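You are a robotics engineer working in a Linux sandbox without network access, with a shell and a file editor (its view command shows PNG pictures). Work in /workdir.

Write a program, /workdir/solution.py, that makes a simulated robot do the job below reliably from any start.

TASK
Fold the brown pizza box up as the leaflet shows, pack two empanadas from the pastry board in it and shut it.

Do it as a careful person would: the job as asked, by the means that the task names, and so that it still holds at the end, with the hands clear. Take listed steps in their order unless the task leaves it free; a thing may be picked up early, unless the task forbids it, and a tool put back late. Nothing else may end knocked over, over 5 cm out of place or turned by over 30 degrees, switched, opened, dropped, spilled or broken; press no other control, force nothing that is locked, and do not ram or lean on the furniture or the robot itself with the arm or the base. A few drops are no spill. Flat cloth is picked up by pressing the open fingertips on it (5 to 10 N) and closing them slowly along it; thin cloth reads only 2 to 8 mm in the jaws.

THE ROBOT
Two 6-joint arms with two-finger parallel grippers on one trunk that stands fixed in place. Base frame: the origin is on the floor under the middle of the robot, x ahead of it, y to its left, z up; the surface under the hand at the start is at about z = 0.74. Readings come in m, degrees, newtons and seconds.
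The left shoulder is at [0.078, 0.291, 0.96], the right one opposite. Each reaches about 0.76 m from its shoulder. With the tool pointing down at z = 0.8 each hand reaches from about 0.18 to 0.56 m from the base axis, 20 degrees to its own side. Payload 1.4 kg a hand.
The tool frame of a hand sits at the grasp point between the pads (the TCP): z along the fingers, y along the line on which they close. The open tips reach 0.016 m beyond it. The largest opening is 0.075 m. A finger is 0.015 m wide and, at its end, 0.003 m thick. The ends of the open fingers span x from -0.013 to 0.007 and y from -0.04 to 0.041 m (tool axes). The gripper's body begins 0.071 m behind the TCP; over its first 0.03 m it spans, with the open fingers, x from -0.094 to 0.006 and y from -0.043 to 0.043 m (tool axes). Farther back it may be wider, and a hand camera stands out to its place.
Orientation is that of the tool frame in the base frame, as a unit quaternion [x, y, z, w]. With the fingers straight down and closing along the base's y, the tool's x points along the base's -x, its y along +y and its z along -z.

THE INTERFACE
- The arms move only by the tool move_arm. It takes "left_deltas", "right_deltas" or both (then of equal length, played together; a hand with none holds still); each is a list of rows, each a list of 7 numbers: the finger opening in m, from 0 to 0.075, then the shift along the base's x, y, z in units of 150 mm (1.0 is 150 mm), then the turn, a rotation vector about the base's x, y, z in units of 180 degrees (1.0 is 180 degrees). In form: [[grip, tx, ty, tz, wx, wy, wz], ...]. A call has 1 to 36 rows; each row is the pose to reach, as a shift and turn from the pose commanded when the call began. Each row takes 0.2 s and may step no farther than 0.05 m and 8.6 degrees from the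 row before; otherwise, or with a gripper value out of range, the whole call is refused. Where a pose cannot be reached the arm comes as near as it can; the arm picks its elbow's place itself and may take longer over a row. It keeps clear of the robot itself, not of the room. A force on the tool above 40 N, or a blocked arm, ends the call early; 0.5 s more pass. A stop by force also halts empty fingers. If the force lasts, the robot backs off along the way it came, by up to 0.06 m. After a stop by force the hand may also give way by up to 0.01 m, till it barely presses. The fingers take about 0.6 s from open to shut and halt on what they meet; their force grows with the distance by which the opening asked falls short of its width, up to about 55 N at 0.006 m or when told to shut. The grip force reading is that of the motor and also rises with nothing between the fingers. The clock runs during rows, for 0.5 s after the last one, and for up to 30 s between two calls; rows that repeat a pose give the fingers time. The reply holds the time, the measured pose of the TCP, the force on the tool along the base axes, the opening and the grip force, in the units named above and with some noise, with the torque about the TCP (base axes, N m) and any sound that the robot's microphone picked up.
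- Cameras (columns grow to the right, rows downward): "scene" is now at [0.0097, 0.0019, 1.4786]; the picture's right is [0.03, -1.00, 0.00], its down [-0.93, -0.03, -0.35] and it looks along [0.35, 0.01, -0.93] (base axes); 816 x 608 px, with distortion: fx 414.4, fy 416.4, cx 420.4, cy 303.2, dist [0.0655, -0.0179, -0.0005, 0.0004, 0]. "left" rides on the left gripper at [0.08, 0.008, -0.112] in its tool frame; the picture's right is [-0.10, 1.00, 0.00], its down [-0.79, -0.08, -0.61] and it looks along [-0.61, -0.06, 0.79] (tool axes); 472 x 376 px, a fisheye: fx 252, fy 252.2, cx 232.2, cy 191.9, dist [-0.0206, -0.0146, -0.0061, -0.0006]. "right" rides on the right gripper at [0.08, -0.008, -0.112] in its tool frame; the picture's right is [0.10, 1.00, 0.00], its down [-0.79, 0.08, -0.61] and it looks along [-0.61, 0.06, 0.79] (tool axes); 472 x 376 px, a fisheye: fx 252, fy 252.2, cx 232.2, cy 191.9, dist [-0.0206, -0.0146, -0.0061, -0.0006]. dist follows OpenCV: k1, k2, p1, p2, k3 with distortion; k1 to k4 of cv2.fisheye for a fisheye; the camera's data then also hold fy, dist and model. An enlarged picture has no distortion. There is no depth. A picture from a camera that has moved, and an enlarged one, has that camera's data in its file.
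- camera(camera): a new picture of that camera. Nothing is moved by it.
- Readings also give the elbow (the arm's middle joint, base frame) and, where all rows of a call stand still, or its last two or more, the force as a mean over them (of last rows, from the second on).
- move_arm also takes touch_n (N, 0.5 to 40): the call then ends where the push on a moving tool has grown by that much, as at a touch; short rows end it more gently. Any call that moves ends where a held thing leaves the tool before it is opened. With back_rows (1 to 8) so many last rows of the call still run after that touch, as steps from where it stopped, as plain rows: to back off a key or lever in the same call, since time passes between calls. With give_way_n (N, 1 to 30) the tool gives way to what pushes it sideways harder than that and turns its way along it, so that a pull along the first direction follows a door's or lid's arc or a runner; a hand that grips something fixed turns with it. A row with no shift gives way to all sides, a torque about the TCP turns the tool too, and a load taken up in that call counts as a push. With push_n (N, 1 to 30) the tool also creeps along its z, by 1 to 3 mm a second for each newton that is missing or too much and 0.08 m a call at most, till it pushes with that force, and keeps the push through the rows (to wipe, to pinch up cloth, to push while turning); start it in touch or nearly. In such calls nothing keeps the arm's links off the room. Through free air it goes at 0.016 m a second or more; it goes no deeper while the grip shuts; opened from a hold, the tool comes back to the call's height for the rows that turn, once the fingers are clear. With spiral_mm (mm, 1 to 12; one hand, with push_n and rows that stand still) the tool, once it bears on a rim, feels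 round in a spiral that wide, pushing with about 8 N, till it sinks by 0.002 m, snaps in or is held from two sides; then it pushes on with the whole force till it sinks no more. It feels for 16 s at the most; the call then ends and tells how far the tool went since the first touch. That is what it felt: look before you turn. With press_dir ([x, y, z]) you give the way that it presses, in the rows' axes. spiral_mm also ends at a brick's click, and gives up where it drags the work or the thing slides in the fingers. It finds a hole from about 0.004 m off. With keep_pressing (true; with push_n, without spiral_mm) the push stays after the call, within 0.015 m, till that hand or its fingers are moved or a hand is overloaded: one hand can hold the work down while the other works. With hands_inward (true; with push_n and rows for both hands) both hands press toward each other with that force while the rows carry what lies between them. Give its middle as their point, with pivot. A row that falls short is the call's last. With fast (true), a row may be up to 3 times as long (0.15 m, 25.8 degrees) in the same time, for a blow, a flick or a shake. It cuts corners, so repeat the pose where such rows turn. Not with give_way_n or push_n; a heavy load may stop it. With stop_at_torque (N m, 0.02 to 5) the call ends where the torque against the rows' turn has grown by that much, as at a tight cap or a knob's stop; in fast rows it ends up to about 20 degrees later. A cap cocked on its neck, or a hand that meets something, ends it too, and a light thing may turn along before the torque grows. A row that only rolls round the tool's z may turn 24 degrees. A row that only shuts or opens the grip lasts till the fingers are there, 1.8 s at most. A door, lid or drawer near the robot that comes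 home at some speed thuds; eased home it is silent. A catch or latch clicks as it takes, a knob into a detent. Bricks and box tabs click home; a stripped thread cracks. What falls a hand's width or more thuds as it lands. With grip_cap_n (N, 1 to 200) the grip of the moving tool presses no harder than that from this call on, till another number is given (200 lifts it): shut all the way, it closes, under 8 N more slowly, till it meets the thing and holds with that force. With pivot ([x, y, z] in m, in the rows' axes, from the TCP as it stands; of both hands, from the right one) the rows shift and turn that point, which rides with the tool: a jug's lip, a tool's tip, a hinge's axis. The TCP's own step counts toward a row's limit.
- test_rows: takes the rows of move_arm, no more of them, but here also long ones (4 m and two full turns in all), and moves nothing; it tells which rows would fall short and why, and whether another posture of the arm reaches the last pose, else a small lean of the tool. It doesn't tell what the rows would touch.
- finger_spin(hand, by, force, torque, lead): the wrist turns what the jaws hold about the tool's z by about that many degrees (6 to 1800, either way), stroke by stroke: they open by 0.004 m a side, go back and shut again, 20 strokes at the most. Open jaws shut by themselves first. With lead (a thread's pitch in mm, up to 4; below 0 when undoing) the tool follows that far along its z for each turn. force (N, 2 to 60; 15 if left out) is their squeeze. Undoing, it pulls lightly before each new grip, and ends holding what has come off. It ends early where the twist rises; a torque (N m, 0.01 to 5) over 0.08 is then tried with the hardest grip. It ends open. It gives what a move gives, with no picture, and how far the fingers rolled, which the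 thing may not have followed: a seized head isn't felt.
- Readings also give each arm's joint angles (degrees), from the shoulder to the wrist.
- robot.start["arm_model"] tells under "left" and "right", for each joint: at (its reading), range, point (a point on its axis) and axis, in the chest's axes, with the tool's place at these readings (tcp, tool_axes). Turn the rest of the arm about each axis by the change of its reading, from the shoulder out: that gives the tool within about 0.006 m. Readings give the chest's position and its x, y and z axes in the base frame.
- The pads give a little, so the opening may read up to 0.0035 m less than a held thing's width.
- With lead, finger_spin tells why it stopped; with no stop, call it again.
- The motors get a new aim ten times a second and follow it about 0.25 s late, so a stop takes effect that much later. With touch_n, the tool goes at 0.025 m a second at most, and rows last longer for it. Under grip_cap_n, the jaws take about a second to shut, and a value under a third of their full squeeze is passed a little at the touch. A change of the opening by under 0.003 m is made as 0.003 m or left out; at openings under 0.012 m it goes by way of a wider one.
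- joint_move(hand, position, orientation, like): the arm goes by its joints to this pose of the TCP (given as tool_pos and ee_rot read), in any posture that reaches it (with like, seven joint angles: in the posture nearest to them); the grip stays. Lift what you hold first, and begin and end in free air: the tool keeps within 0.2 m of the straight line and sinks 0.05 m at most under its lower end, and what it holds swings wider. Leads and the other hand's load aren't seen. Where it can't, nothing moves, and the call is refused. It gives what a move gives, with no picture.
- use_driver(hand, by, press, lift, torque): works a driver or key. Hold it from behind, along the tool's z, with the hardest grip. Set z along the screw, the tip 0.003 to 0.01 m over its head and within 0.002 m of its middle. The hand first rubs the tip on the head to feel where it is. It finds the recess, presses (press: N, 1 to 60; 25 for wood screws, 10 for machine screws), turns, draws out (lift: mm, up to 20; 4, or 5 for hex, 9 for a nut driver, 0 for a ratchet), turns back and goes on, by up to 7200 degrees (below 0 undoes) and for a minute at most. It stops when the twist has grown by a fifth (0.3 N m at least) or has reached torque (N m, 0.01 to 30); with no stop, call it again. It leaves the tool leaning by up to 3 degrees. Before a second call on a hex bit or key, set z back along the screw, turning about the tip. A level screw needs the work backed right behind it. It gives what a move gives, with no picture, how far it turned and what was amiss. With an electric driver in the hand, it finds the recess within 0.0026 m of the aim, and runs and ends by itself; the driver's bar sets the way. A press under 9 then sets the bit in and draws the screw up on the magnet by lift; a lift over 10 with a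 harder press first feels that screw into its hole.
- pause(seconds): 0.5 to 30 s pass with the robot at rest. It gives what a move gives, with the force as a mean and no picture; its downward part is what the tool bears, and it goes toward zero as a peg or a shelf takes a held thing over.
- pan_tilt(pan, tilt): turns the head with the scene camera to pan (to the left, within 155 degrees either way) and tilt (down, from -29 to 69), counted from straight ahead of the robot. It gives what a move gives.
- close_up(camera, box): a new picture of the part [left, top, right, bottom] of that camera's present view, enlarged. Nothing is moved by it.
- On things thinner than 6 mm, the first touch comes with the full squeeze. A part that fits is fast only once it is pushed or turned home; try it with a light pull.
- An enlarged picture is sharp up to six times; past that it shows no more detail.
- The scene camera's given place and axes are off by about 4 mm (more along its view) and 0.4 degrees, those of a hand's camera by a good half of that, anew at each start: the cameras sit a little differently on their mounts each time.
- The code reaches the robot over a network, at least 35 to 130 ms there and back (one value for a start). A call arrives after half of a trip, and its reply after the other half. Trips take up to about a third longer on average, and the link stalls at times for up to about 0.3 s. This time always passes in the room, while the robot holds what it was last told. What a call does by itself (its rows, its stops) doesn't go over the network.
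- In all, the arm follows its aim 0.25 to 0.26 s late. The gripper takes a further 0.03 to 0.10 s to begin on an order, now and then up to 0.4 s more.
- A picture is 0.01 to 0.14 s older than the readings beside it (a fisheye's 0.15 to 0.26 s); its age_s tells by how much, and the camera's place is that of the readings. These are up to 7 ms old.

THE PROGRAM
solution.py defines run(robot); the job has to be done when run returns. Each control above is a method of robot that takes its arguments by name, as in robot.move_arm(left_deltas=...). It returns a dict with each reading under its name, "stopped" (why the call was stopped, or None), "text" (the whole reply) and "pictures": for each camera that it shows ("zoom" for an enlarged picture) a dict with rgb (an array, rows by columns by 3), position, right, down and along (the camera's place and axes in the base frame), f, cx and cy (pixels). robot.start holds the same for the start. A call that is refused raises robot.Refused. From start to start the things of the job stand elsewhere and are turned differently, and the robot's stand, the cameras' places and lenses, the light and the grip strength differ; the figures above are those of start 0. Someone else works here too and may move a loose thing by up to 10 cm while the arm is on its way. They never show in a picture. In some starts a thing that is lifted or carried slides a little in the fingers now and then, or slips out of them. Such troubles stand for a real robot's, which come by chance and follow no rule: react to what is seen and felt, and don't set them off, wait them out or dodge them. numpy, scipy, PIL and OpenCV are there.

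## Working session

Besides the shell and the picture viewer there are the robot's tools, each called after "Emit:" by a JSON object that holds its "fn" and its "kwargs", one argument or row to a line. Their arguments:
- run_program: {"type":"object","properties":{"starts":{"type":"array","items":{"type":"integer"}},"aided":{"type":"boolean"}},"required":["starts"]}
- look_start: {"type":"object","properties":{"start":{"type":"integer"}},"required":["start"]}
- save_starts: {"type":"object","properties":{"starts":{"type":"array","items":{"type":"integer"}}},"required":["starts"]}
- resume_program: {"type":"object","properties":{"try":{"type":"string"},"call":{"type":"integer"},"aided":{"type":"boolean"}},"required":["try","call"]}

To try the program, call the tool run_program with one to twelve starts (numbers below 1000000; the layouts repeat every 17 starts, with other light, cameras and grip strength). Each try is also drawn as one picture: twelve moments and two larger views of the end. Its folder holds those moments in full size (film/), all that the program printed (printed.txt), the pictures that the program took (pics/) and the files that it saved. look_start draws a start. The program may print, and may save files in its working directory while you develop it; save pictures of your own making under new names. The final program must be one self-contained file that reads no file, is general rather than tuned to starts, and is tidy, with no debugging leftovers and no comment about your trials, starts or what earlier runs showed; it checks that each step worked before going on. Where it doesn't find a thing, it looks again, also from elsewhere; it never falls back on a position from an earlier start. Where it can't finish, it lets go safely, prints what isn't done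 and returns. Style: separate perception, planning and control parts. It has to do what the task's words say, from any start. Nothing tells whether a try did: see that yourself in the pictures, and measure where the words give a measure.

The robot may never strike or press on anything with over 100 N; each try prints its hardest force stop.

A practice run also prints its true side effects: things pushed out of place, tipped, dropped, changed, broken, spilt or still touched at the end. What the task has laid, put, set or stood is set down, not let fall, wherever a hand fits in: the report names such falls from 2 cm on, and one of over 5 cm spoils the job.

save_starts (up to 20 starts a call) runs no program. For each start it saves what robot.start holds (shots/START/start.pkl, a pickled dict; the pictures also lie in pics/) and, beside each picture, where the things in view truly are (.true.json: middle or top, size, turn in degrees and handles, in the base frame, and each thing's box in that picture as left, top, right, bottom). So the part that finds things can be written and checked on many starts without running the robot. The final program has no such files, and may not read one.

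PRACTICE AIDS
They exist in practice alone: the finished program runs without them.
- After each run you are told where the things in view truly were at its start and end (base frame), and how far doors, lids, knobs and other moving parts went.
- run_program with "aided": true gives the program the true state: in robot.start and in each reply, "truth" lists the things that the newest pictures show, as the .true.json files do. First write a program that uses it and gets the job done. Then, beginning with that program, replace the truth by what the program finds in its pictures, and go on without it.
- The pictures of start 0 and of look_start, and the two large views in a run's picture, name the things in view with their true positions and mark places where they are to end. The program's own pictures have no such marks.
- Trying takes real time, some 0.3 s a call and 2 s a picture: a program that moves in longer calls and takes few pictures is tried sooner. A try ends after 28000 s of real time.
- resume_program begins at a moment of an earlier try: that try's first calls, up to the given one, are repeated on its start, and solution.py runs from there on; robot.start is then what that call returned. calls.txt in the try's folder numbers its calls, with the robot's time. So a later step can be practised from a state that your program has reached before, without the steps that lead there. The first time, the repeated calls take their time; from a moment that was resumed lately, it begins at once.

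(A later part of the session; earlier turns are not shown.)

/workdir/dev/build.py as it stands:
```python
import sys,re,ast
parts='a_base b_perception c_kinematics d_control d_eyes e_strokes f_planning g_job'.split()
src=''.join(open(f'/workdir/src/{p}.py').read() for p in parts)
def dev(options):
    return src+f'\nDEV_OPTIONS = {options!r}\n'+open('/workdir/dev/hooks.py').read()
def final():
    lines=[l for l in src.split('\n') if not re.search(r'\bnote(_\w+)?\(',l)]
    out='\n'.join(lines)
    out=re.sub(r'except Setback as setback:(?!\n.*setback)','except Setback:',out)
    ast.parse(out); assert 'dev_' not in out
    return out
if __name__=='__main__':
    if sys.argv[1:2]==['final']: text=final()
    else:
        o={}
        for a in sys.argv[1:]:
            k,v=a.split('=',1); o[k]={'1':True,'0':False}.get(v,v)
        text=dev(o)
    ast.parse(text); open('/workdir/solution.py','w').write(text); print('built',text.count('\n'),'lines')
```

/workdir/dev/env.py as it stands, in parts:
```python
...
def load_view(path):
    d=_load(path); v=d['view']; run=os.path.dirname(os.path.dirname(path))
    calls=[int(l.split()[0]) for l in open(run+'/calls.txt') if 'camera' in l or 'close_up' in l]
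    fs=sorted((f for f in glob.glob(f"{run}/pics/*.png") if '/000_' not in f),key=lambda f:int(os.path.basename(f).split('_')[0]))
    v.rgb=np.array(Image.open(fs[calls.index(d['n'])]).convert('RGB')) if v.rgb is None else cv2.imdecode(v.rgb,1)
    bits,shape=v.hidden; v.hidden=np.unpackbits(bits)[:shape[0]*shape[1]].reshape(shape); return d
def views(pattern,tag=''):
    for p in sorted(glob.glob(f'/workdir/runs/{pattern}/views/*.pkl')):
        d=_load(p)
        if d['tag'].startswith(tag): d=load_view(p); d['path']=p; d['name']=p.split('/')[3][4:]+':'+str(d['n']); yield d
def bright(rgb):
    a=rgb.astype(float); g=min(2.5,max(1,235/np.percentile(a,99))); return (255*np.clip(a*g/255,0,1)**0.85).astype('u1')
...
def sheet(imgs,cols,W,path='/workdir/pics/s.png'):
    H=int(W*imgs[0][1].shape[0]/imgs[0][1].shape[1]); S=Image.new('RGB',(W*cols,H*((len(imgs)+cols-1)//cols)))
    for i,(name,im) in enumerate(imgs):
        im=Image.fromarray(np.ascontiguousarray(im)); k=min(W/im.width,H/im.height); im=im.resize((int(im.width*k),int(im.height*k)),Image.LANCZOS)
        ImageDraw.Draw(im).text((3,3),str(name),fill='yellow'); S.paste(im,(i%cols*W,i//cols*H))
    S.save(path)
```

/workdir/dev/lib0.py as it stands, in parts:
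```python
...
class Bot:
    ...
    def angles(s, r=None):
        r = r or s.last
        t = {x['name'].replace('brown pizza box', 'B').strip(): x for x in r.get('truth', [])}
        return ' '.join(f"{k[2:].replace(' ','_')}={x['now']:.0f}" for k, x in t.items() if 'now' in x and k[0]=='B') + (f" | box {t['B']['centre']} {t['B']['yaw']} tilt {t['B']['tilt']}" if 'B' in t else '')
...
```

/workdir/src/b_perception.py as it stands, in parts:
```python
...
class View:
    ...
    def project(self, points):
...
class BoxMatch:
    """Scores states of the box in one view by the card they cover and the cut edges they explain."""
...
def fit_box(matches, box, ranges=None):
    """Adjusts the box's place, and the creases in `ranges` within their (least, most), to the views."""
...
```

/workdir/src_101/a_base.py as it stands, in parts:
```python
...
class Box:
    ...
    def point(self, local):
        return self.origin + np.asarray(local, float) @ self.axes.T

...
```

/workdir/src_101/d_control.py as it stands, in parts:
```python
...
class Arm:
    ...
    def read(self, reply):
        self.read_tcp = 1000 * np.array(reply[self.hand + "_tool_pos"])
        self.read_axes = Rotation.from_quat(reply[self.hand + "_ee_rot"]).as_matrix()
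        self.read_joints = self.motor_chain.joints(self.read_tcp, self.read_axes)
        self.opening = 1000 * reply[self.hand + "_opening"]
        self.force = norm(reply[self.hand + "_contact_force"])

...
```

```bash
cd /workdir; cat > solution.py <<'EOF'
def run(robot):
    print(robot.start["text"][:1500])
    raise SystemError("probe only")
EOF
grep -n "flap" runs/103_start114/log.txt | head -5 | cut -c1-50; awk '/STEP bend the lid.s flap/,/STEP crease/' runs/103_start114/log.txt | sed 's/[FN][BF]E=[0-9]* //g; s/[FN]S=[0-9]* //g' | cut -c1-160; for f in runs/{096,098,101,103}_*/log.txt; do echo "$(basename $(dirname $f)) $(grep -o 'FL:[-0-9]*/[-0-9?!]*' $f | tr '\n' ' ') $(awk '/STEP shut/,0' $f | grep -m2 GLANCE | grep -o 'err.*' | tr -s ' ' | tr '\n' ' ') $(grep -m1 'STEP shut' $f | grep -o '\b\(BW\|L\|FL\)=[-0-9]*' | tr '\n' ' ')"; done
```

```text
306:749 995s STEP bend the lid's flap up box [403.
315:767 1020s STEP bend the lid's flap up box [403
749 995s STEP bend the lid's flap up box [403.6  92.2   1.9] FW=94 W=90 IW=102 NW=94 WT=95 TRUE FW=93 W=89 IW=97 NW=93 WT=82 |400,94,2
749 995s strokes (FirstLift(left, 180, [-0.  0.]),)
752 998s GLANCE LEFT [402.3  95.    1.6]  err[ 2.3  1.  -0.4]
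754 1000s    FirstLift l tip [ -0.7 266.2   7.9] goal [  0 265   8] F [0 0 0] R3 o75 NW=93 |400,94,2
758 1004s    FirstLift l tip [  1.  269.5   2.6] goal [  0 270   1] F [  0   0 -12] R16 o64  |400,98,2
760 1012s    FirstLift l tip [  4.5 270.2   5.2] goal [  0 270   2] F [  0   0 -26] R23 o61 FL=2 |400,99,2
762 1014s    FirstLift l tip [  1.8 265.5  16.8] goal [  0 265  15] F [  0   0 -23] R24 o51 FL=47 |400,98,2
764 1017s    FirstLift l tip [ -0.1 276.9  72. ] goal [  0 277  70] F [0 0 0] R4 o75 FL=19 |400,96,2
767 1020s LOOK [403.2  96.    1.7] FL:6/19! err[ 3.2 -0.  -0.3]
767 1020s STEP bend the lid's flap up box [403.2  96.    1.7] FW=94 FL=6 W=90 IW=102 NW=94 WT=95 TRUE FW=93 FL=19 W=89 IW=97 NW=93 WT=82 |400,96,2
767 1020s strokes (FirstLift(left, 180, [-0.  0.]),)
770 1023s GLANCE LEFT [402.1  96.7   1.5]  err[ 2.1  0.7 -0.5]
772 1025s    FirstLift l tip [  0.6 264.2  13.1] goal [  0 265  12] F [0 0 0] R3 o75  |400,96,2
776 1028s    FirstLift l tip [  1.3 270.1   2.7] goal [  0 270   1] F [  0   0 -12] R15 o64  |400,100,2
778 1037s    FirstLift l tip [  5.2 272.    5.9] goal [  0 270   2] F [  0   0 -27] R23 o56 FL=24 |400,102,2
780 1039s    FirstLift l tip [  3.1 269.3  14.7] goal [  0 267  14] F [  0   0 -24] R26 o37 FL=64 |400,100,2
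782 1042s    FirstLift l tip [ -1.7 282.3  69.7] goal [  0 281  70] F [0 0 0] R4 o75 FL=31 |401,95,2
785 1045s LOOK [403.4  94.7   1.8] FL:47/31! err[ 2.4 -0.3 -0.2]
785 1045s STEP crease the back wall box [403.4  94.7   1.8] FW=94 FL=47 W=90 IW=102 NW=94 WT=95 TRUE FW=93 FL=31 W=89 IW=97 NW=93 WT=82 |401,95,2
096_start61 FL:18/17 FL:31/32 FL:49/51   
096_start62 FL:18/19 FL:32/33 FL:49/50  err[-6.2 4.5 1.6] err[-9.2 4.5 0.6]  BW=31 FL=50 BW=31 FL=50 
096_start63   
096_start64 FL:19/18 FL:34/31 FL:46/46  err[2.2 1.4 0.6] err[ 0.7 4.4 -1. ]  BW=34 FL=46 BW=34 FL=40 
096_start65   
096_start66 FL:18/17 FL:30/27 FL:42/41 FL:56/57  err[ 0.4 0.6 -0.6] err[-2.4 0.9 -1.4]  BW=35 FL=57 BW=35 FL=44 
096_start67 FL:20/19 FL:32/32 FL:51/53  err[9.8 5.6 1. ] err[5.9 4.2 0.1]  BW=31 FL=53 BW=31 FL=53 
096_start68 FL:22/19 FL:34/34 FL:51/52  err[-5.5 -8. 1.1] err[-6.7 -7.3 -0.5]  BW=32 FL=52 BW=32 FL=52 
098_start70 FL:18/20 FL:32/32 FL:48/49  err[-4. 0.4 -0.4] err[ -3.1 -10.8 -0.2]  BW=32 FL=48 BW=35 FL=40 
098_start72 FL:18/18 FL:31/33 FL:51/54  err[ 6.2 -2. -0.3] err[ 2.5 -16.5 -0.7]  BW=31 FL=51 BW=35 FL=45 
098_start73 FL:16/18 FL:29/30 FL:48/47  err[ 7.9 -3.3 0.3] err[ 3.4 -15. -0.6]  BW=31 FL=48 BW=34 FL=40 
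098_start74 FL:14/16 FL:25/29 FL:43/44 FL:66/67  err[-11. -12. 0.3] err[-12.7 -29.8 -0.5]  BW=30 FL=66 BW=34 FL=52 
098_start76 FL:12/12 FL:28/28 FL:46/43  err[1.3 4.4 0.4] err[ 3. -0.5 -0.2]  BW=32 FL=46 BW=34 FL=41 
098_start78 FL:17/19 FL:32/30 FL:49/48  err[ 4.4 0.9 -0.5] err[ -2.4 -12.2 -0.8]  BW=30 FL=49 L=0 BW=34 FL=37 
098_start79 FL:17/18 FL:31/32 FL:48/49  err[ 4.6 -6.6 0. ] err[ 3.6 -7.9 -1.1]  BW=31 FL=48 L=2 BW=34 FL=44 
098_start80 FL:14/14 FL:23/26 FL:32/36 FL:52/51  err[ 2.2 1.1 -0.3] err[ 1.2 1.1 -0.1]  BW=30 FL=52 BW=35 FL=40 
098_start82 FL:17/19 FL:31/32 FL:51/52  err[-3.4 2.6 1.1] err[-2.8 -4.6 0.7]  BW=32 FL=51 BW=35 FL=44 
098_start83   
098_start84 FL:19/19 FL:35/34 FL:48/49  err[ 7.6 -1.8 -0.5] err[ 4.2 -13.9 -0.7]  BW=31 FL=48 BW=34 FL=38 
098_start85 FL:16/19 FL:24/29! FL:48/46  err[4.3 6.9 0. ] err[ 3.7 -3.6 0. ]  BW=31 FL=48 L=0 BW=34 FL=42 
101_start100 FL:18/16 FL:24/25 FL:38/37 FL:54/53  err[-3.3 8.2 0.1] err[-1.3 0.2 0.5]  BW=32 FL=54 L=0 BW=35 FL=41 
101_start102 FL:16/19 FL:36/30! FL:50/47  err[1.4 6.7 0.1] err[-1.5 -6.5 -0.2]  BW=31 FL=50 L=1 BW=35 FL=42 
101_start86 FL:0/18! FL:16/20 FL:30/32 FL:51/51   
101_start88 FL:2/19! FL:46/30!  err[-1.8 9. -0.5] err[-5.2 4.3 -1.1]  BW=31 FL=46 BW=31 FL=28 
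101_start89 FL:1/2 FL:13/16 FL:24/29! FL:46/44  err[ 7.2 7.7 -0.9] err[ 0.2 -6.7 -1. ]  BW=30 FL=46 BW=34 FL=34 
101_start90 FL:20/18 FL:28/24 FL:40/39 FL:64/65  err[-1.4 5. -0.8] err[ 2.1 2.7 -1.1]  BW=33 FL=64 BW=34 FL=51 
101_start92 FL:17/19 FL:26/29 FL:44/41 FL:54/54  err[-2.6 1.8 0.2] err[-0.6 1.6 -0.2]  BW=34 FL=54 BW=35 FL=42 
101_start94 FL:8/7 FL:16/16 FL:25/26 FL:36/34 FL:54/54  err[-10. 5.6 -0. ] err[-5.1 -1.6 0.7]  BW=34 FL=54 BW=34 FL=41 
101_start95 FL:14/17 FL:30/30 FL:50/48  err[-1.9 7.5 -1.3] err[-3.4 -8.1 -0.4]  BW=31 FL=50 L=0 BW=35 FL=37 
101_start97 FL:17/20 FL:42/36! FL:66/66  err[ 0.3 12.4 -0.5] err[-2. -3.6 -0.5]  BW=31 FL=66 BW=34 FL=51 
101_start98 FL:19/18 FL:32/31 FL:53/53  err[ 2.3 6.2 -0.1] err[-0.3 -7.7 0. ]  BW=31 FL=53 BW=35 FL=41 
101_start99   
103_start103 FL:19/19 FL:30/32 FL:44/48  err[ 0.7 4. -0.2] err[ 2.2 -10.8 -0.4]  BW=31 FL=44 L=0 BW=34 FL=40 
103_start104 FL:17/19 FL:35/32 FL:46/47  err[10.6 2.7 0.2] err[ 6.8 -7.8 -0.4]  BW=31 FL=46 L=0 BW=34 FL=41 
103_start105 FL:18/19 FL:28/32 FL:43/48 FL:66/69  err[-4.6 -2.1 0. ] err[ -5.6 -21.1 -0.6]  BW=30 FL=66 BW=35 FL=54 
103_start106 FL:18/16 FL:30/32 FL:48/48  err[ 6.2 -7.2 0.2] err[ 2.5 -15.5 -0.1]  BW=31 FL=48 BW=33 FL=36 
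103_start107 FL:16/17 FL:30/28 FL:46/46  err[13. 1. -0.8] err[ 1. -13.3 -1.2]  BW=30 FL=46 L=1 BW=34 FL=39 
103_start108 FL:15/16 FL:27/26 FL:39/36 FL:52/52  err[ 4.9 -2.2 -0.5] err[ -1.1 -23.7 -0.9]  BW=30 FL=52 BW=34 FL=41 
103_start109 FL:18/18 FL:37/32! FL:50/49  err[1. 3.2 0.4] err[-2.2 -7.7 -0.3]  BW=31 FL=50 BW=34 FL=38 
103_start110 FL:16/17 FL:26/27 FL:38/40 FL:60/59  err[-10.9 0.5 0.4] err[-9.1 2. -0.6]  BW=35 FL=60 BW=35 FL=46 
103_start112 FL:15/19 FL:20/28! FL:38/36 FL:62/60  err[ 3.4 -6.3 -0.7] err[ -1. -18.6 -0.8]  BW=31 FL=62 BW=35 FL=47 
103_start114 FL:6/19! FL:47/31!  err[ 1.3 -0.4 -0.2] err[ 3.1 -18.9 0.2]  BW=27 FL=47 BW=31 FL=26 
103_start116 FL:17/18 FL:30/30 FL:50/47  err[ 0.1 -2. 0.1] err[ -1.6 -15.7 -0.2]  BW=30 FL=50 BW=34 FL=36 
103_start118   
```

Emit:
{"fn": "resume_program", "kwargs": {
  "try": "103_start118",
  "call": 614
}}

```text
start 118: the program crashed; ended at 758 s after 0 calls; force stops 1, the hardest at 52 N; side effects: empanada box front is still touched; empanada box inner is still touched; empanada box back is still touched; picture: runs/104_start118/film.png
truly, at the start (base frame, m): brown pizza box middle [0.387, 0.152, 0.741], turned -6.0 degrees; empanada middle [0.333, -0.188, 0.769], turned 117.0 degrees; brown pizza box inside top [0.387, 0.153, 0.743], turned -6.0 degrees; empanada middle [0.41, -0.136, 0.769], turned 129.0 degrees; new sieve middle [0.36, -0.46, 0.786], turned -90.0 degrees; brown pizza box left side middle [0.285, 0.163, 0.741], turned to 0.0 degrees (shut 90.0, open 0.0); ring nut middle [0.26, -0.49, 0.75], turned 180.0 degrees; brown pizza box back wall middle [0.398, 0.249, 0.741], turned to -0.0 degrees (shut 90.0, open 0.0); brown pizza box left back ear middle [0.295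, 0.26, 0.741], turned to 0.0 degrees (shut 90.0, open 0.0); brown pizza box front wall middle [0.377, 0.054, 0.741], turned to -0.0 degrees (shut 90.0, open 0.0); brown pizza box right side middle [0.49, 0.141, 0.741], turned to 0.0 degrees (shut 90.0, open 0.0); brown pizza box left front ear middle [0.274, 0.063, 0.741], turned to -0.0 degrees (shut 90.0, open 0.0); brown pizza box wall top middle [0.374, 0.029, 0.741], turned to -0.0 degrees (shut 90.0, open 0.0); brown pizza box right back ear middle [0.5, 0.238, 0.741], turned to 0.0 degrees (shut 90.0, open 0.0); brown pizza box inner wall middle [0.372, 0.005, 0.741], turned to 0.0 degrees (shut 90.0, open 0.0); brown pizza box lid middle [0.408, 0.342, 0.741], turned to 0.0 degrees (shut 90.0, open 0.0)
truly, at the end (base frame, m): brown pizza box middle [0.379, 0.154, 0.741], turned -4.0 degrees; empanada middle [0.333, -0.188, 0.769], turned 117.0 degrees; brown pizza box inside top [0.379, 0.156, 0.743], turned -4.0 degrees; empanada middle [0.41, -0.136, 0.769], turned 129.0 degrees; brown pizza box inner wall middle [0.374, 0.084, 0.765], turned to 102.3 degrees (shut 90.0, open 0.0); brown pizza box front wall middle [0.374, 0.078, 0.763], turned to 90.6 degrees (shut 90.0, open 0.0); brown pizza box wall top middle [0.374, 0.081, 0.785], turned to 78.1 degrees (shut 90.0, open 0.0); brown pizza box back wall middle [0.385, 0.252, 0.741], turned to -0.0 degrees (shut 90.0, open 0.0); brown pizza box left front ear middle [0.319, 0.085, 0.764], turned to 90.0 degrees (shut 90.0, open 0.0); brown pizza box right front ear middle [0.429, 0.077, 0.764], turned to 90.0 degrees (shut 90.0, open 0.0); brown pizza box right back ear middle [0.441, 0.224, 0.763], turned to 88.6 degrees (shut 90.0, open 0.0);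 brown pizza box left back ear middle [0.326, 0.232, 0.763], turned to 87.7 degrees (shut 90.0, open 0.0); brown pizza box lid middle [0.392, 0.345, 0.742], turned to 0.1 degrees (shut 90.0, open 0.0); brown pizza box left side middle [0.297, 0.159, 0.763], turned to 88.6 degrees (shut 90.0, open 0.0); brown pizza box right side middle [0.461, 0.148, 0.763], turned to 88.6 degrees (shut 90.0, open 0.0); brown pizza box right lid wing middle [0.485, 0.341, 0.742], turned to 0.1 degrees (shut 90.0, open 0.0)
truly, parts that move: brown pizza box left side turns from 90 (shut) to 0 (open) degrees: 0 at the start, 0 to 160.4 on the way, 88.6 at the end; brown pizza box back wall turns from 90 (shut) to 0 (open) degrees: -0 at the start, -0 to 4.1 on the way, -0 at the end; brown pizza box left back ear turns from 90 (shut) to 0 (open) degrees: 0 at the start, -76.7 to 172 on the way, 87.7 at the end; brown pizza box front wall turns from 90 (shut) to 0 (open) degrees: -0 at the start, -0.1 to 92.5 on the way, 90.6 at the end; brown pizza box right side turns from 90 (shut) to 0 (open) degrees: 0 at the start, 0 to 147.5 on the way, 88.6 at the end; brown pizza box left front ear turns from 90 (shut) to 0 (open) degrees: -0 at the start, -76.7 to 164.2 on the way, 90 at the end; brown pizza box wall top turns from 90 (shut) to 0 (open) degrees: -0 at the start, -0.1 to 79.3 on the way, 78.1 at the end; brown pizza box right back ear turns from 90 (shut) to 0 (open) degrees: 0 at the start, -30.2 to 172 on the way, 88.6 at the end
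clock: 758.0
left_tool_pos: [0.389, 0.2512, 0.7591]
left_ee_rot: [0.034, 0.993, -0.112, -0.002]
left_contact_force: [0.6, -0.4, 4.6]
left_wrist_torque: [0.02, -0.07, 0.0]
left_opening: 0.0
left_grip_force: 39.6
left_joint angles: [2.2, 39.5, 0.0, 106.2, 34.5, 77.1, -1.7]
left_elbow: [0.248, 0.2931, 1.1639]
right_tool_pos: [0.3672, 0.09, 0.7744]
right_ee_rot: [0.046, 0.973, -0.096, 0.206]
right_contact_force: [0.4, -1.0, 1.3]
right_wrist_torque: [0.12, -0.1, -0.03]
right_opening: 0.0149
right_grip_force: 4.6
right_joint angles: [56.3, 64.5, 0.0, 52.6, 59.9, 116.1, 61.0]
right_elbow: [0.2029, -0.0848, 1.074]
right joints allow a turn about the tool's z of: [50.0, -180.0]
chest position: [-0.0001, -0.0003, 0.96]
chest axes: [[1.0, 0.0, 0.0001], [0.0, 1.0, 0.0001], [-0.0001, -0.0001, 1.0]]
head pan, tilt: [14.9, 62.1]
stops so far: 1, the hardest at 52 N
stopped in row 5 (right hand): the held thing left the tool; the commanded pose is now the measured one
Traceback (most recent call last):
  File "solution.py", line 3, in run
    raise SystemError("probe only")
SystemError: probe only
```

```bash
cd /workdir; sed -n '/^class BoxMatch/,/^def search_box/p' src/b_perception.py; sed -n '/^def note_view/,/^def /p' dev/hooks.py; cat > /tmp/f1.py <<'EOF'
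exec(open('/workdir/dev/env.py').read())
ims=[]
for pat in ('103_start114','101_start88','101_start86'):
  for d in views(pat,'scene'):
    if d.get('watch') and list(d['watch'])==['flap']:
        v,box=d['view'],d['box']
        c=v.project(box.point((0,270,0))); x,y=int(c[0]),int(c[1]); 
        im=bright(v.rgb)[max(0,y-170):y+170,max(0,x-130):x+170]; ims.append((d['name'],im))
sheet(ims[:6],6,230)
EOF
python3 /tmp/f1.py
```

```text
class BoxMatch:
    """Scores states of the box in one view by the card they cover and the cut edges they explain."""

    def __init__(self, view, box):
        self.view = view
        self.pixel = norm(box.origin - view.origin) / view.focal[0]
        self.line = max(1, int(round(2 / self.pixel)))
        colour, seen = tan(view.rgb), view.hidden == 0
        inside = seen & (cv2.erode(self.draw(box), disc(4)) > 0)
        self.card_tan = view.card_tan or (np.median(colour[inside]) if inside.sum() > 200 else np.percentile(colour, 93))
        self.votes = card_votes(colour, self.card_tan, seen)
        light = log_colours(view.rgb, 0.6)[1]
        slope = np.hypot(cv2.Sobel(light, -1, 1, 0), cv2.Sobel(light, -1, 0, 1)) / (8 * self.pixel)
        self.edges = (cv2.GaussianBlur(np.minimum(slope / 0.15, 1), (0, 0), 0.7 / self.pixel) - 0.3) * seen
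        self.edges = self.edges.astype(np.float32)

    def draw(self, box):
        """1 where the box shows a face, 3 where it shows a free edge."""
        image = np.zeros(self.view.hidden.shape, np.uint8)
        corners, frames = box.corners(), box.frames()
        depth = {name: norm(c.mean(0) - self.view.origin) - 1.5 * c[:, 2].mean() for name, c in corners.items()}
        for name in sorted(corners, key=depth.get, reverse=True):
            rim = corners[name]
            if self.view.fisheye:
                rim = (rim[:, None] + (np.roll(rim, -1, 0) - rim)[:, None] * np.arange(4)[:, None] / 4).reshape(-1, 3)
            across = frames[name][0][:, 2] * CARD / 2
            pixels = np.round(self.view.project([rim, rim + across, rim - across]) * 8).astype(np.int32)
            cv2.fillConvexPoly(image, cv2.convexHull(pixels[1:].reshape(-1, 2)), 1, shift=3)
            if name.split()[-1] in ("side", "ear", "wing", "flap") or name == "inner wall":
                free = np.roll(pixels[0], -(4 if self.view.fisheye else 1), 0)
                cv2.polylines(image, [free[:len(free) - 3 * self.view.fisheye]], False, 3, self.line, shift=3)
        return image

    def score(self, box):
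        """In square millimetres of matching picture."""
        total, image = 0, self.draw(box)
        for values, mask in ((self.votes, image), (self.edges, image & 2)):
            total += cv2.mean(values, mask)[0] * cv2.countNonZero(mask)
        return total * self.pixel ** 2

    def agreement(self, box):
        """The share of the box's seen pixels that look like card, and the share of it that is seen."""
        covered = self.votes[self.draw(box) > 0]
        seen = np.count_nonzero(covered)
        return (covered > 0).sum() / max(seen, 1), seen / max(len(covered), 1)


def fit_box(matches, box, ranges=None):
    """Adjusts the box's place, and the creases in `ranges` within their (least, most), to the views."""
    ranges = ranges or {}
    names = list(ranges)
    start = np.r_[box.place, [np.clip(box.angles[name], *ranges[name]) for name in names]]
    low, high = np.array([(-np.inf, np.inf)] * 3 + [ranges[name] for name in names], float).T
    spread = np.r_[10, 10, 5, (high - low)[3:] / 4]

    def state(x):
        return box.placed(*x[:3]).folded(dict(zip(names, x[3:])))

    def score(x):
        return sum(match.score(state(x)) for match in matches) - 5 * (((x - start) / spread) ** 2).sum()

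    def climb(x, value, moves):
        for move in moves:
            for sign in (1, -1):
                while True:
                    trial = np.clip(x + sign * move, low, high)
                    gain = score(trial) - value
                    if gain <= 0:
                        break
                    x, value = trial, value + gain
        return x, value

    units = np.diag(np.r_[1, 1, 0.4, np.full(len(names), 2.0)])
    swings = [units[2] + np.radians(0.4) * 100 * np.r_[box.axes[:2, 0], np.zeros(len(start) - 2)]]
    swings += [units[3 + i] - units[3 + names.index(PANELS[name].parent)]
               for i, name in enumerate(names) if PANELS[name].parent in names]
    moves = np.vstack([units, swings])
    x, value = start, score(start)
    for scale in (4, 2, 1, 1, 0.5, 0.25):
        x, value = climb(x, value, scale * moves)
        for i in range(3, len(x)) if scale in (4, 2) else ():
            for angle in np.arange(low[i], high[i], 5):
                trial = np.where(np.arange(len(x)) == i, angle, x)
                x, value = max((x, value), (trial, score(trial)), key=lambda pair: pair[1])
    return state(x)


def outline_samples(box, nearest, step):
    """Points on the flat blank's edge, with their outward normals, that have the table beside them."""
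    points, normals = [], []
    for run in OUTLINE:
        for a, b in zip(np.array(run[:-1]), np.array(run[1:])):
            length = norm(b - a)
            along = (b - a) / length
            for d in np.arange(2 + step / 2, length - 2, step) if length > 7 else ():
                for sign in (1, -1):
                    points.append([*(a + d * along) * [sign, 1], CARD])
                    normals.append([sign * along[1], -along[0], 0])
    points, normals = box.point(points), np.array(normals) @ box.axes.T
    beside_table = points[:, 0] + 10 * normals[:, 0] > nearest
    return points[beside_table], normals[beside_table]


def sight_blank(view, box, nearest):
    """The rigid motion that puts the view's camera right, judged by the flat blank's outline.

    Returns its rotation and shift, and the number of outline samples that agree with it.
    """
    (points, normals), middle = outline_samples(box, nearest, 4), box.point((0, 60, CARD))
    image = np.sqrt(cv2.GaussianBlur(view.rgb[..., 1].astype(np.float32), (0, 0), 0.7) + 4)
    hidden = view.hidden.astype(np.float32)

    def corrected(x):
        rotation = from_rotvec(x[3:] / 200)
        return rotation, middle + x[:3] - rotation @ middle

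    def pixels(x, at=points):
        return view.moved(*corrected(x)).project(at)

    x = np.zeros(6)
    for reach in (10, 7, 4, 3, 2):
        at = pixels(x)
        along = pixels(x, points + np.cross(Z, normals)) - at
        along /= np.linalg.norm(along, axis=1)[:, None] + 1e-9
        out = along[:, ::-1] * [1, -1]
        out *= np.sign(((pixels(x, points + normals) - at) * out).sum(1))[:, None]
        steps = np.arange(-reach - 1, reach + 1.1, 0.5)
        lines = at[:, None] + steps[:, None] * out[:, None]
        profile = sum(sample(image, lines + k * along[:, None]) for k in (-1, 0, 1)) / 3
        drop, steps = profile[:, :-4] - profile[:, 4:], steps[2:-2]
        peak = np.clip(np.argmax(drop * (1 - 0.3 * np.abs(steps) / reach), 1), 1, len(steps) - 2)
        a, b, c = (drop[np.arange(len(peak)), peak + k] for k in (-1, 0, 1))
        offset = steps[peak] + 0.5 * np.clip(0.5 * (a - c) / np.minimum(a - 2 * b + c, -1e-6), -1, 1)
        found, usable = at + offset[:, None] * out, (b > 0.8) & (sample(hidden, lines, border=1).max(1) < 0.01)

        def misfit(x):
            return np.r_[((found - pixels(x)) * out).sum(1) * usable, 0.01 * x]

        x = least_squares(misfit, x, loss="cauchy", f_scale=max(0.3, reach / 8), max_nfev=12).x
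    return *corrected(x), int((usable & (np.abs(misfit(x)[:-6]) < 1)).sum())


def aim_at_blank(view, box, nearest):
    """The view turned about its camera till the blank's outline lies on an edge from light to dark."""
    points, normals = outline_samples(box, nearest, 8)
    inner, outer = points - 4 * normals, points + 4 * normals
    image = np.sqrt(cv2.GaussianBlur(view.rgb[..., 1].astype(np.float32), (0, 0), 1.5) + 4)
    slides = np.array(list(itertools.product(range(-39, 40, 3), repeat=2)))
    best = (-np.inf, view)
    for roll in range(-10, 11, 2):
        spin = turn(Z, roll)[:2, :2]
        a, b = ((view.project(p) - view.centre) @ spin.T + view.centre + slides[:, None] for p in (inner, outer))
        usable = sample(view.hidden.astype(np.float32), b, border=1) < 0.01
        scores = (np.clip(sample(image, a) - sample(image, b), -1, 2) * usable).sum(1)
        if scores.max() > best[0]:
            right, down = slides[scores.argmax()] / view.focal
            rotation = from_rotvec(np.array([down, -right, -np.radians(roll)]) @ view.axes)
            best = (scores.max(), view.moved(rotation, view.origin - rotation @ view.origin))
    return best[1]


@dataclass(eq=False)
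class Empanada:
    middle: np.ndarray      # x, y
    yaw: float              # of its long axis, with the crimp to the left
    foot: float             # the height of what it lies on


EMPANADA_HEIGHT, BOARD_HEIGHT = 30, 14


def _empanada_shape():
    """Points on an empanada's body and along its crimp; x runs along it, y toward the crimp."""
    along, around = np.meshgrid(np.radians(np.linspace(-88, 88, 17)), np.radians(np.arange(0, 360, 20)))
    girth, arc = np.cos(along) ** 0.8, np.linspace(0, np.pi, 24)
    body = np.dstack([46 * np.sin(along), 20.5 * girth * (1 + np.cos(around)) - 23,
                      10 + girth * np.sin(around) * np.where(around < np.pi, 20, 10)])
    return body.reshape(-1, 3), np.c_[49.5 * np.cos(arc), 42.5 * np.sin(arc) - 21, np.full(len(arc), 12)]


class EmpanadaMatch:
    """Finds the empanada near a place by the outline of its golden body and by its pale, beaded crimp.

    Places and directions on the table are complex numbers here.
    """

    BODY, CRIMP = _empanada_shape()

    def __init__(self, view, ground, near):
        self.ground, self.top = ground, TopView(view, ground + EMPANADA_HEIGHT / 2, near - 110, near + 110, cell=1.5)
        _, green, blue = log_colours(self.top.rgb, 0.7)
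        light, colour = ((cv2.Sobel(a, -1, 1, 0) + 1j * cv2.Sobel(a, -1, 0, 1)) / 8 * self.top.seen
                         for a in (green, cv2.GaussianBlur(green - blue, (0, 0), 0.7)))
        self.edges = 3 * colour ** 2 / (abs(colour) ** 2 + 0.015 ** 2) + 1.2 * light ** 2 / (abs(light) ** 2 + 0.03 ** 2)
        squares = light ** 2 + colour ** 2
        total, *one_way = (cv2.GaussianBlur(a, (0, 0), 2)
                           for a in (abs(light) ** 2 + abs(colour) ** 2, squares.real, squares.imag))
        self.beads = (np.log(np.sqrt(np.maximum(total - np.hypot(*one_way), 0)) + 0.01)
                      + 2.2 * np.maximum(green, np.percentile(green, 75) - 0.5))
        _, yaw, *middle = max(self._best_near(near, yaw, 28, 3.5) for yaw in range(0, 360, 8))
        _, yaw, *middle = max(self._best_near(middle, yaw + more, 4, 1) for more in range(-6, 7, 2))
        self.best = Empanada(np.array(middle), yaw, ground)
        self.gold = self._gold()

    def _sample(self, image, places):
        return sample(np.float32(image), (np.dstack([places.real, places.imag]) - self.top.low) / self.top.cell)

    def _lines(self, middle, yaw):
        """The body's outline with its outward directions, and the crimp, as the camera would see them."""
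        body, crimp = (self.top.cast(points @ turn(Z, yaw).T + (*middle, self.ground)) for points in (self.BODY, self.CRIMP))
        hull = cv2.convexHull(np.float32(body))[:, 0] @ (1, 1j)
        way = np.r_[0, np.cumsum(abs(np.roll(hull, -1) - hull))]
        outline = np.interp(np.arange(48) * way[-1] / 48, way, np.r_[hull, hull[0]])
        along = np.roll(outline, -1) - np.roll(outline, 1)
        return outline, -1j * along / abs(along), crimp @ (1, 1j)

    def _edge_along(self, outline, outward):
        edges = self._sample(self.edges.real, outline) - 1j * self._sample(self.edges.imag, outline)
        return (edges * outward ** 2).real.mean(1)

    def _best_near(self, middle, yaw, reach, step):
        outline, outward, crimp = self._lines(middle, yaw)
        shifts = np.array(list(itertools.product(np.arange(-reach, reach + 1, step), repeat=2)))
        moves = shifts @ [[1], [1j]]
        scores = self._edge_along(outline + moves, outward) + self._sample(self.beads, crimp + moves).mean(1)
        return scores.max(), yaw, *(middle + shifts[scores.argmax()])

    def _gold(self):
        """How golden the body is; 0 unless its outline is clear and it stands out from what lies around it."""
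        outline, outward, _ = self._lines(self.best.middle, self.best.yaw)
        inside, outside = (self._sample(tan(self.top.rgb), outline + np.outer(ways, outward))
                           for ways in ((-4, -9, -14), (13,)))
        gold = np.percentile(inside, 75)
        return gold * (self._edge_along(outline, outward)[0] > 1.2 and gold > max(0.28, np.median(outside) + 0.19))


def find_empanadas(view, ground):
    """The empanadas in the workspace, taken to lie on something `ground` high."""
    top = TopView(view, ground + EMPANADA_HEIGHT / 2, *WORKSPACE, cell=3)
    golden = np.float32(np.maximum(tan(top.rgb), 0) * top.seen)
    spots, found = cv2.GaussianBlur(golden, (0, 0), 3) - 0.5 * cv2.blur(golden, (35, 35)), []
    for _ in range(6):
        spot = top.xy[np.unravel_index(spots.argmax(), spots.shape)]
        match = EmpanadaMatch(view, ground, spot)
        if match.gold and all(norm(match.best.middle - known.best.middle) > 40 for known in found):
            found.append(match)
        along, across, _ = np.moveaxis((top.xy - match.best.middle) @ turn(Z, match.best.yaw)[:2], -1, 0)
        spots[(np.hypot(along / 65, across / 35) < 1) | (np.linalg.norm(top.xy - spot, axis=2) < 25)] = -1
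    return [match.best for match in found if match.gold > max(known.gold for known in found) - 0.2]


def find_table_edges(view, box):
    """The least x and the greatest y at which the table is known to be there."""
    def lines(axis, low, high):
        top = TopView(view, box.origin[2], low, high, cell=2)
        red, green, _ = log_colours(top.rgb, 0.8)
        masked = ~top.seen | (cv2.dilate(top.shadow(box), disc(5)) > 0) | (green > np.log(150))
        green, redness, masked, places = (a.T if axis else a for a in (green, red - green, masked, top.xy[..., axis]))
        steps = np.abs(green[:, 4:] - green[:, :-4]) + 2 * np.abs(redness[:, 4:] - redness[:, :-4])
        steps, masked = cv2.dilate(steps, np.ones((1, 3))), cv2.dilate(masked.astype(np.uint8), np.ones((1, 7))) > 0
        return [(place, np.percentile(step[~mask], 35))
                for place, step, mask in zip(places[0, 2:], steps.T, masked.T[2:]) if (~mask).sum() > 40]

    rim = np.vstack(list(box.corners().values()))
    low, high = rim.min(0), rim.max(0)
    near = lines(0, (100, -300), (max(box.origin[0] - 50, 300), 400))
    nearest = max([x - 4 for x, step in near if step > 0.6], default=min(near[0][0] if near else np.inf, low[0] + 20))
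    left = lines(1, (nearest + 30, high[1] - 20), (nearest + 350, max(high[1] + 50, 680)))
    return nearest, min([y for y, step in left if step > 0.23], default=left[-1][0] if left else high[1])


class Surroundings:
    """A map of how high things other than the box stand on the table, and of where the table is."""

    CELL = 4
    LEAN = 4.0      # a standing leaflet rises at most so many mm for each mm behind its foot

    def __init__(self, view, box, empanadas, nearest, leftmost):
        self.table, self.nearest, self.leftmost = box.origin[2], nearest, leftmost
        top = TopView(view, self.table, *WORKSPACE, self.CELL)
        self.low, self.size = top.low, np.array(top.seen.shape)
        (red, green, _), card = log_colours(top.rgb), top.shadow(box)
        on_card = (card > 0) & top.seen
        bare = (cv2.dilate(card, disc(10)) > cv2.dilate(card, disc(3))) & top.seen & (top.xy[..., 0] > nearest)
        bare &= green <= np.median(green[bare & (green <= np.median(green[on_card]))]) + 0.5
        light, redness = ((np.median(a[bare]) + np.median(a[on_card])) / 2 for a in (green, red - green))
        by_food = np.any([np.linalg.norm(top.xy - e.middle, axis=2) < 95 for e in empanadas], axis=0)
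        pale = (green > light - 0.2 * by_food) & (red - green < np.minimum(
            redness, np.median((red - green)[on_card]) + 0.08) + 0.1 * by_food)
        standing_out = cv2.morphologyEx(np.where(top.seen, green, 9).astype(np.float32), cv2.MORPH_TOPHAT, disc(14)) > 0.6
        things = ((pale | standing_out) & top.seen & (cv2.dilate(card, disc(2)) == 0)
                  & (top.xy[..., 0] > nearest + 8) & (top.xy[..., 1] < leftmost))
        things = cv2.morphologyEx(things.astype(np.uint8), cv2.MORPH_OPEN, disc(1))
        count, labels = cv2.connectedComponents(things)
        empty = (cv2.dilate(things | card, disc(2)) == 0) & top.seen & (top.xy[..., 0] > nearest)
        self.heights, (self.food, self.board) = np.zeros(labels.shape, np.float32), np.zeros((2, *labels.shape), bool)
        self.drawings = []      # the outlines of what looks like card on the leaflet
        like_card = (card_votes(tan(top.rgb), view.card_tan, top.seen) > 0) & (cv2.dilate(card, disc(3)) == 0)
        for label in range(1, count):
            blob = (labels == label).astype(np.uint8)
            area, hull = blob.sum() * self.CELL ** 2, blob.copy()
            cv2.fillConvexPoly(hull, cv2.convexHull(cv2.findNonZero(blob)), 1)
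            food = any(hull[self.cells(e.middle[None])] for e in empanadas)
            around = green[(cv2.dilate(blob, disc(14)) > 0) & empty]
            if around.size and not food and np.percentile(green[blob > 0], 75) < np.median(around) + 0.45:
                continue        # only glare, or a mottle in the table's finish
            if area > 40000 or (blob[:, -1].sum() > 20 and not food):
                behind_foot = np.cumsum(np.maximum.accumulate(blob, 1), 1) * self.CELL
                self.heights = np.maximum(self.heights, np.minimum(behind_foot * self.LEAN, 285), dtype=np.float32)
                drawn = cv2.morphologyEx(hull & like_card, cv2.MORPH_OPEN, disc(2))
                self.drawings += [np.insert(self.low + self.CELL * outline[:, 0], 2, self.table, 1)
                                  for outline in cv2.findContours(drawn, cv2.RETR_EXTERNAL, cv2.CHAIN_APPROX_SIMPLE)[0]]
            elif area > 12000 or food:
                self.food |= hull > 0
                self.board |= (hull > 0) & (area > 12000)
            elif area > 400:
                self.heights = np.maximum(self.heights, blob * np.float32(110))
        self._padded = {}

    def padded(self, margin, at_food):
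        if (margin, at_food) not in self._padded:
            heights = np.maximum(self.heights, self.food * np.float32(0 if at_food else BOARD_HEIGHT + EMPANADA_HEIGHT))
            self._padded[margin, at_food] = cv2.dilate(heights, disc(np.ceil(margin / self.CELL)))
        return self._padded[margin, at_food]

    def cells(self, points):
        index = np.round((points[:, :2] - self.low) / self.CELL).astype(int)[:, ::-1]
        return tuple(np.clip(index, 0, self.size - 1).T)

    def clear_of(self, points, margin, at_food=False):
        heights = self.padded(margin, at_food)[self.cells(points)]
        return not np.any((heights > 0) & (points[:, 2] - self.table < heights + margin / 2))

    def on_board(self, place):
        return self.board[self.cells(place[None])][0]

    def on_table(self, points, margin):
        """Whether those of the points that lie at the table's height have the table under them."""
        low = points[points[:, 2] < self.table + 4]
        return bool(np.all((low[:, 0] > self.nearest + margin) & (low[:, 1] < self.leftmost - margin)))
def note_view(eyes, tag, view, box, watch=None, guess=None):
    if DEV["views"]:
        v = copy.copy(view)
        v.rgb, v.hidden = cv2.imencode('.png', view.rgb, [cv2.IMWRITE_PNG_COMPRESSION, 1])[1], (np.packbits(view.hidden), view.hidden.shape)
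        _os.makedirs("views", exist_ok=True)
        _dump(dict(tag=tag, view=v, box=box, watch=watch, guess=guess, truth=dict(_S["truth"]), fresh=dict(_S.get("fresh", {})), tbox=_S["tbox"],
                   things=_S["things"], n=_S["n"]), f"views/{_S['n']:03d}.pkl")


def note_tuck(stroke):
```

View /workdir/pics/s.png

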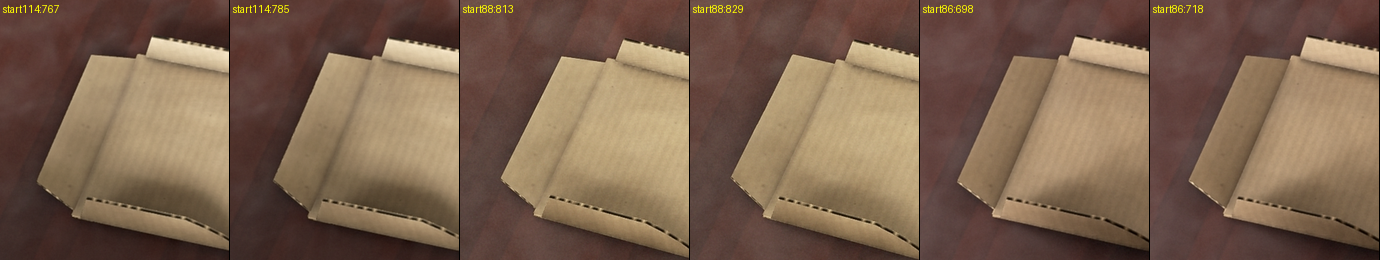

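```bash
cd /workdir; python3 dev/build.py truth=0; cat > /tmp/f2.py <<'EOF'
exec(open('/workdir/dev/env.py').read())
import re
for run in sorted(glob.glob('/workdir/runs/103_*')+glob.glob('/workdir/runs/101_start8*')):
    L=open(run+'/log.txt').read().splitlines(); step=None; want={}
    for l in L:
        if ' STEP ' in l: step=l.split('STEP ')[1].split(' box')[0]
        if 'GLANCE LEFT' in l and step and ('flap' in step or 'shut' in step): want[int(l.split()[0])]=step
    out=[]
    for n,step in list(want.items())[:6]:
        d=load_view(f'{run}/views/{n:03d}.pkl'); v,box,T=d['view'],d['box'],d['truth']
        m=BoxMatch(v,box)
        if 'flap' in step:
            f=fit_box([m],box,{'flap':(0,100)}); out.append(f"{box.angles['flap']:.0f}>{f.angles['flap']:.0f}/{T.get('flap',-1):.0f}")
        else:
            b=box.angles['back wall']
            for w in ({}, {'back wall':(b-8,b+8)},{'back wall':(b-8,b+8),'flap':(0,80)}):
                f=fit_box([m],box,w); out.append(f"| BW {f.angles['back wall']:.0f}/{T['back wall']:.0f} FL {f.angles['flap']:.0f}/{T['flap']:.0f} {np.round(f.place-box.place)}")
            break
    print(run[-8:],*out)
EOF
timeout 570 python3 /tmp/f2.py
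```

```text
built 3000 lines
_start86 0>0/0 0>17/18 16>18/20 30>28/32
_start88 0>0/0 2>17/19 | BW 31/31 FL 46/28 [-3. -5. -0.] | BW 31/31 FL 46/28 [-3. -5. -0.] | BW 31/31 FL 32/28 [-3. -5. -0.]
_start89 0>0/0 1>0/2 13>20/16 24>30/29 | BW 30/34 FL 46/34 [ -6. -14.   1.] | BW 30/34 FL 46/34 [ -6. -14.   1.] | BW 30/34 FL 61/34 [ -7. -14.   0.]
start103 0>0/0 19>14/19 30>27/32 | BW 31/34 FL 44/40 [ -0. -11.   1.] | BW 31/34 FL 44/40 [ -0. -11.   1.] | BW 31/34 FL 46/40 [ -0. -11.   1.]
start104 0>0/0 17>30/19 35>28/32 | BW 31/34 FL 46/41 [ -5. -11.   1.] | BW 31/34 FL 46/41 [ -5. -11.   1.] | BW 31/34 FL 50/41 [ -5. -11.   0.]
start105 0>0/0 18>25/19 28>34/32 43>41/48 | BW 30/35 FL 66/54 [ -4. -20.   1.] | BW 30/35 FL 66/54 [ -4. -20.   1.] | BW 30/35 FL 74/54 [ -4. -20.   1.]
start106 0>2/0 18>18/16 30>38/32 | BW 31/33 FL 48/36 [-2. -8.  0.] | BW 31/33 FL 48/36 [-2. -8.  0.] | BW 31/33 FL 44/36 [-2. -8.  0.]
start107 0>0/0 16>12/17 30>29/28 | BW 30/34 FL 46/39 [ -9. -11.   1.] | BW 30/34 FL 46/39 [ -9. -11.   1.] | BW 30/34 FL 50/39 [-10. -11.   0.]
start108 0>2/0 15>17/16 27>32/26 39>37/36 | BW 30/34 FL 52/41 [ -5. -21.   1.] | BW 30/34 FL 52/41 [ -5. -21.   1.] | BW 30/34 FL 77/41 [ -6. -21.   1.]
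start109 0>0/0 18>26/18 37>36/32 | BW 31/34 FL 50/38 [ -5. -14.   1.] | BW 31/34 FL 50/38 [ -5. -14.   1.] | BW 31/34 FL 46/38 [ -5. -14.   1.]
start110 0>0/0 16>27/17 26>32/27 38>32/40 | BW 35/35 FL 60/46 [ 1.  0. -1.] | BW 35/35 FL 60/46 [ 1.  0. -1.] | BW 35/35 FL 46/46 [ 1.  0. -1.]
start112 0>0/0 15>19/19 20>28/28 38>30/36 | BW 31/35 FL 62/47 [ -4. -14.   1.] | BW 31/35 FL 62/47 [ -4. -14.   1.] | BW 31/35 FL 58/47 [ -5. -14.   0.]
start114 0>0/0 6>21/19 | BW 27/31 FL 47/26 [ -1. -19.   2.] | BW 27/31 FL 47/26 [ -1. -19.   2.] | BW 27/31 FL 34/26 [ -1. -19.   2.]
start116 0>0/0 17>15/18 30>26/30 | BW 30/34 FL 50/36 [ -2. -16.   1.] | BW 30/34 FL 50/36 [ -2. -16.   1.] | BW 30/34 FL 80/36 [ -4. -16.   1.]
start118
```

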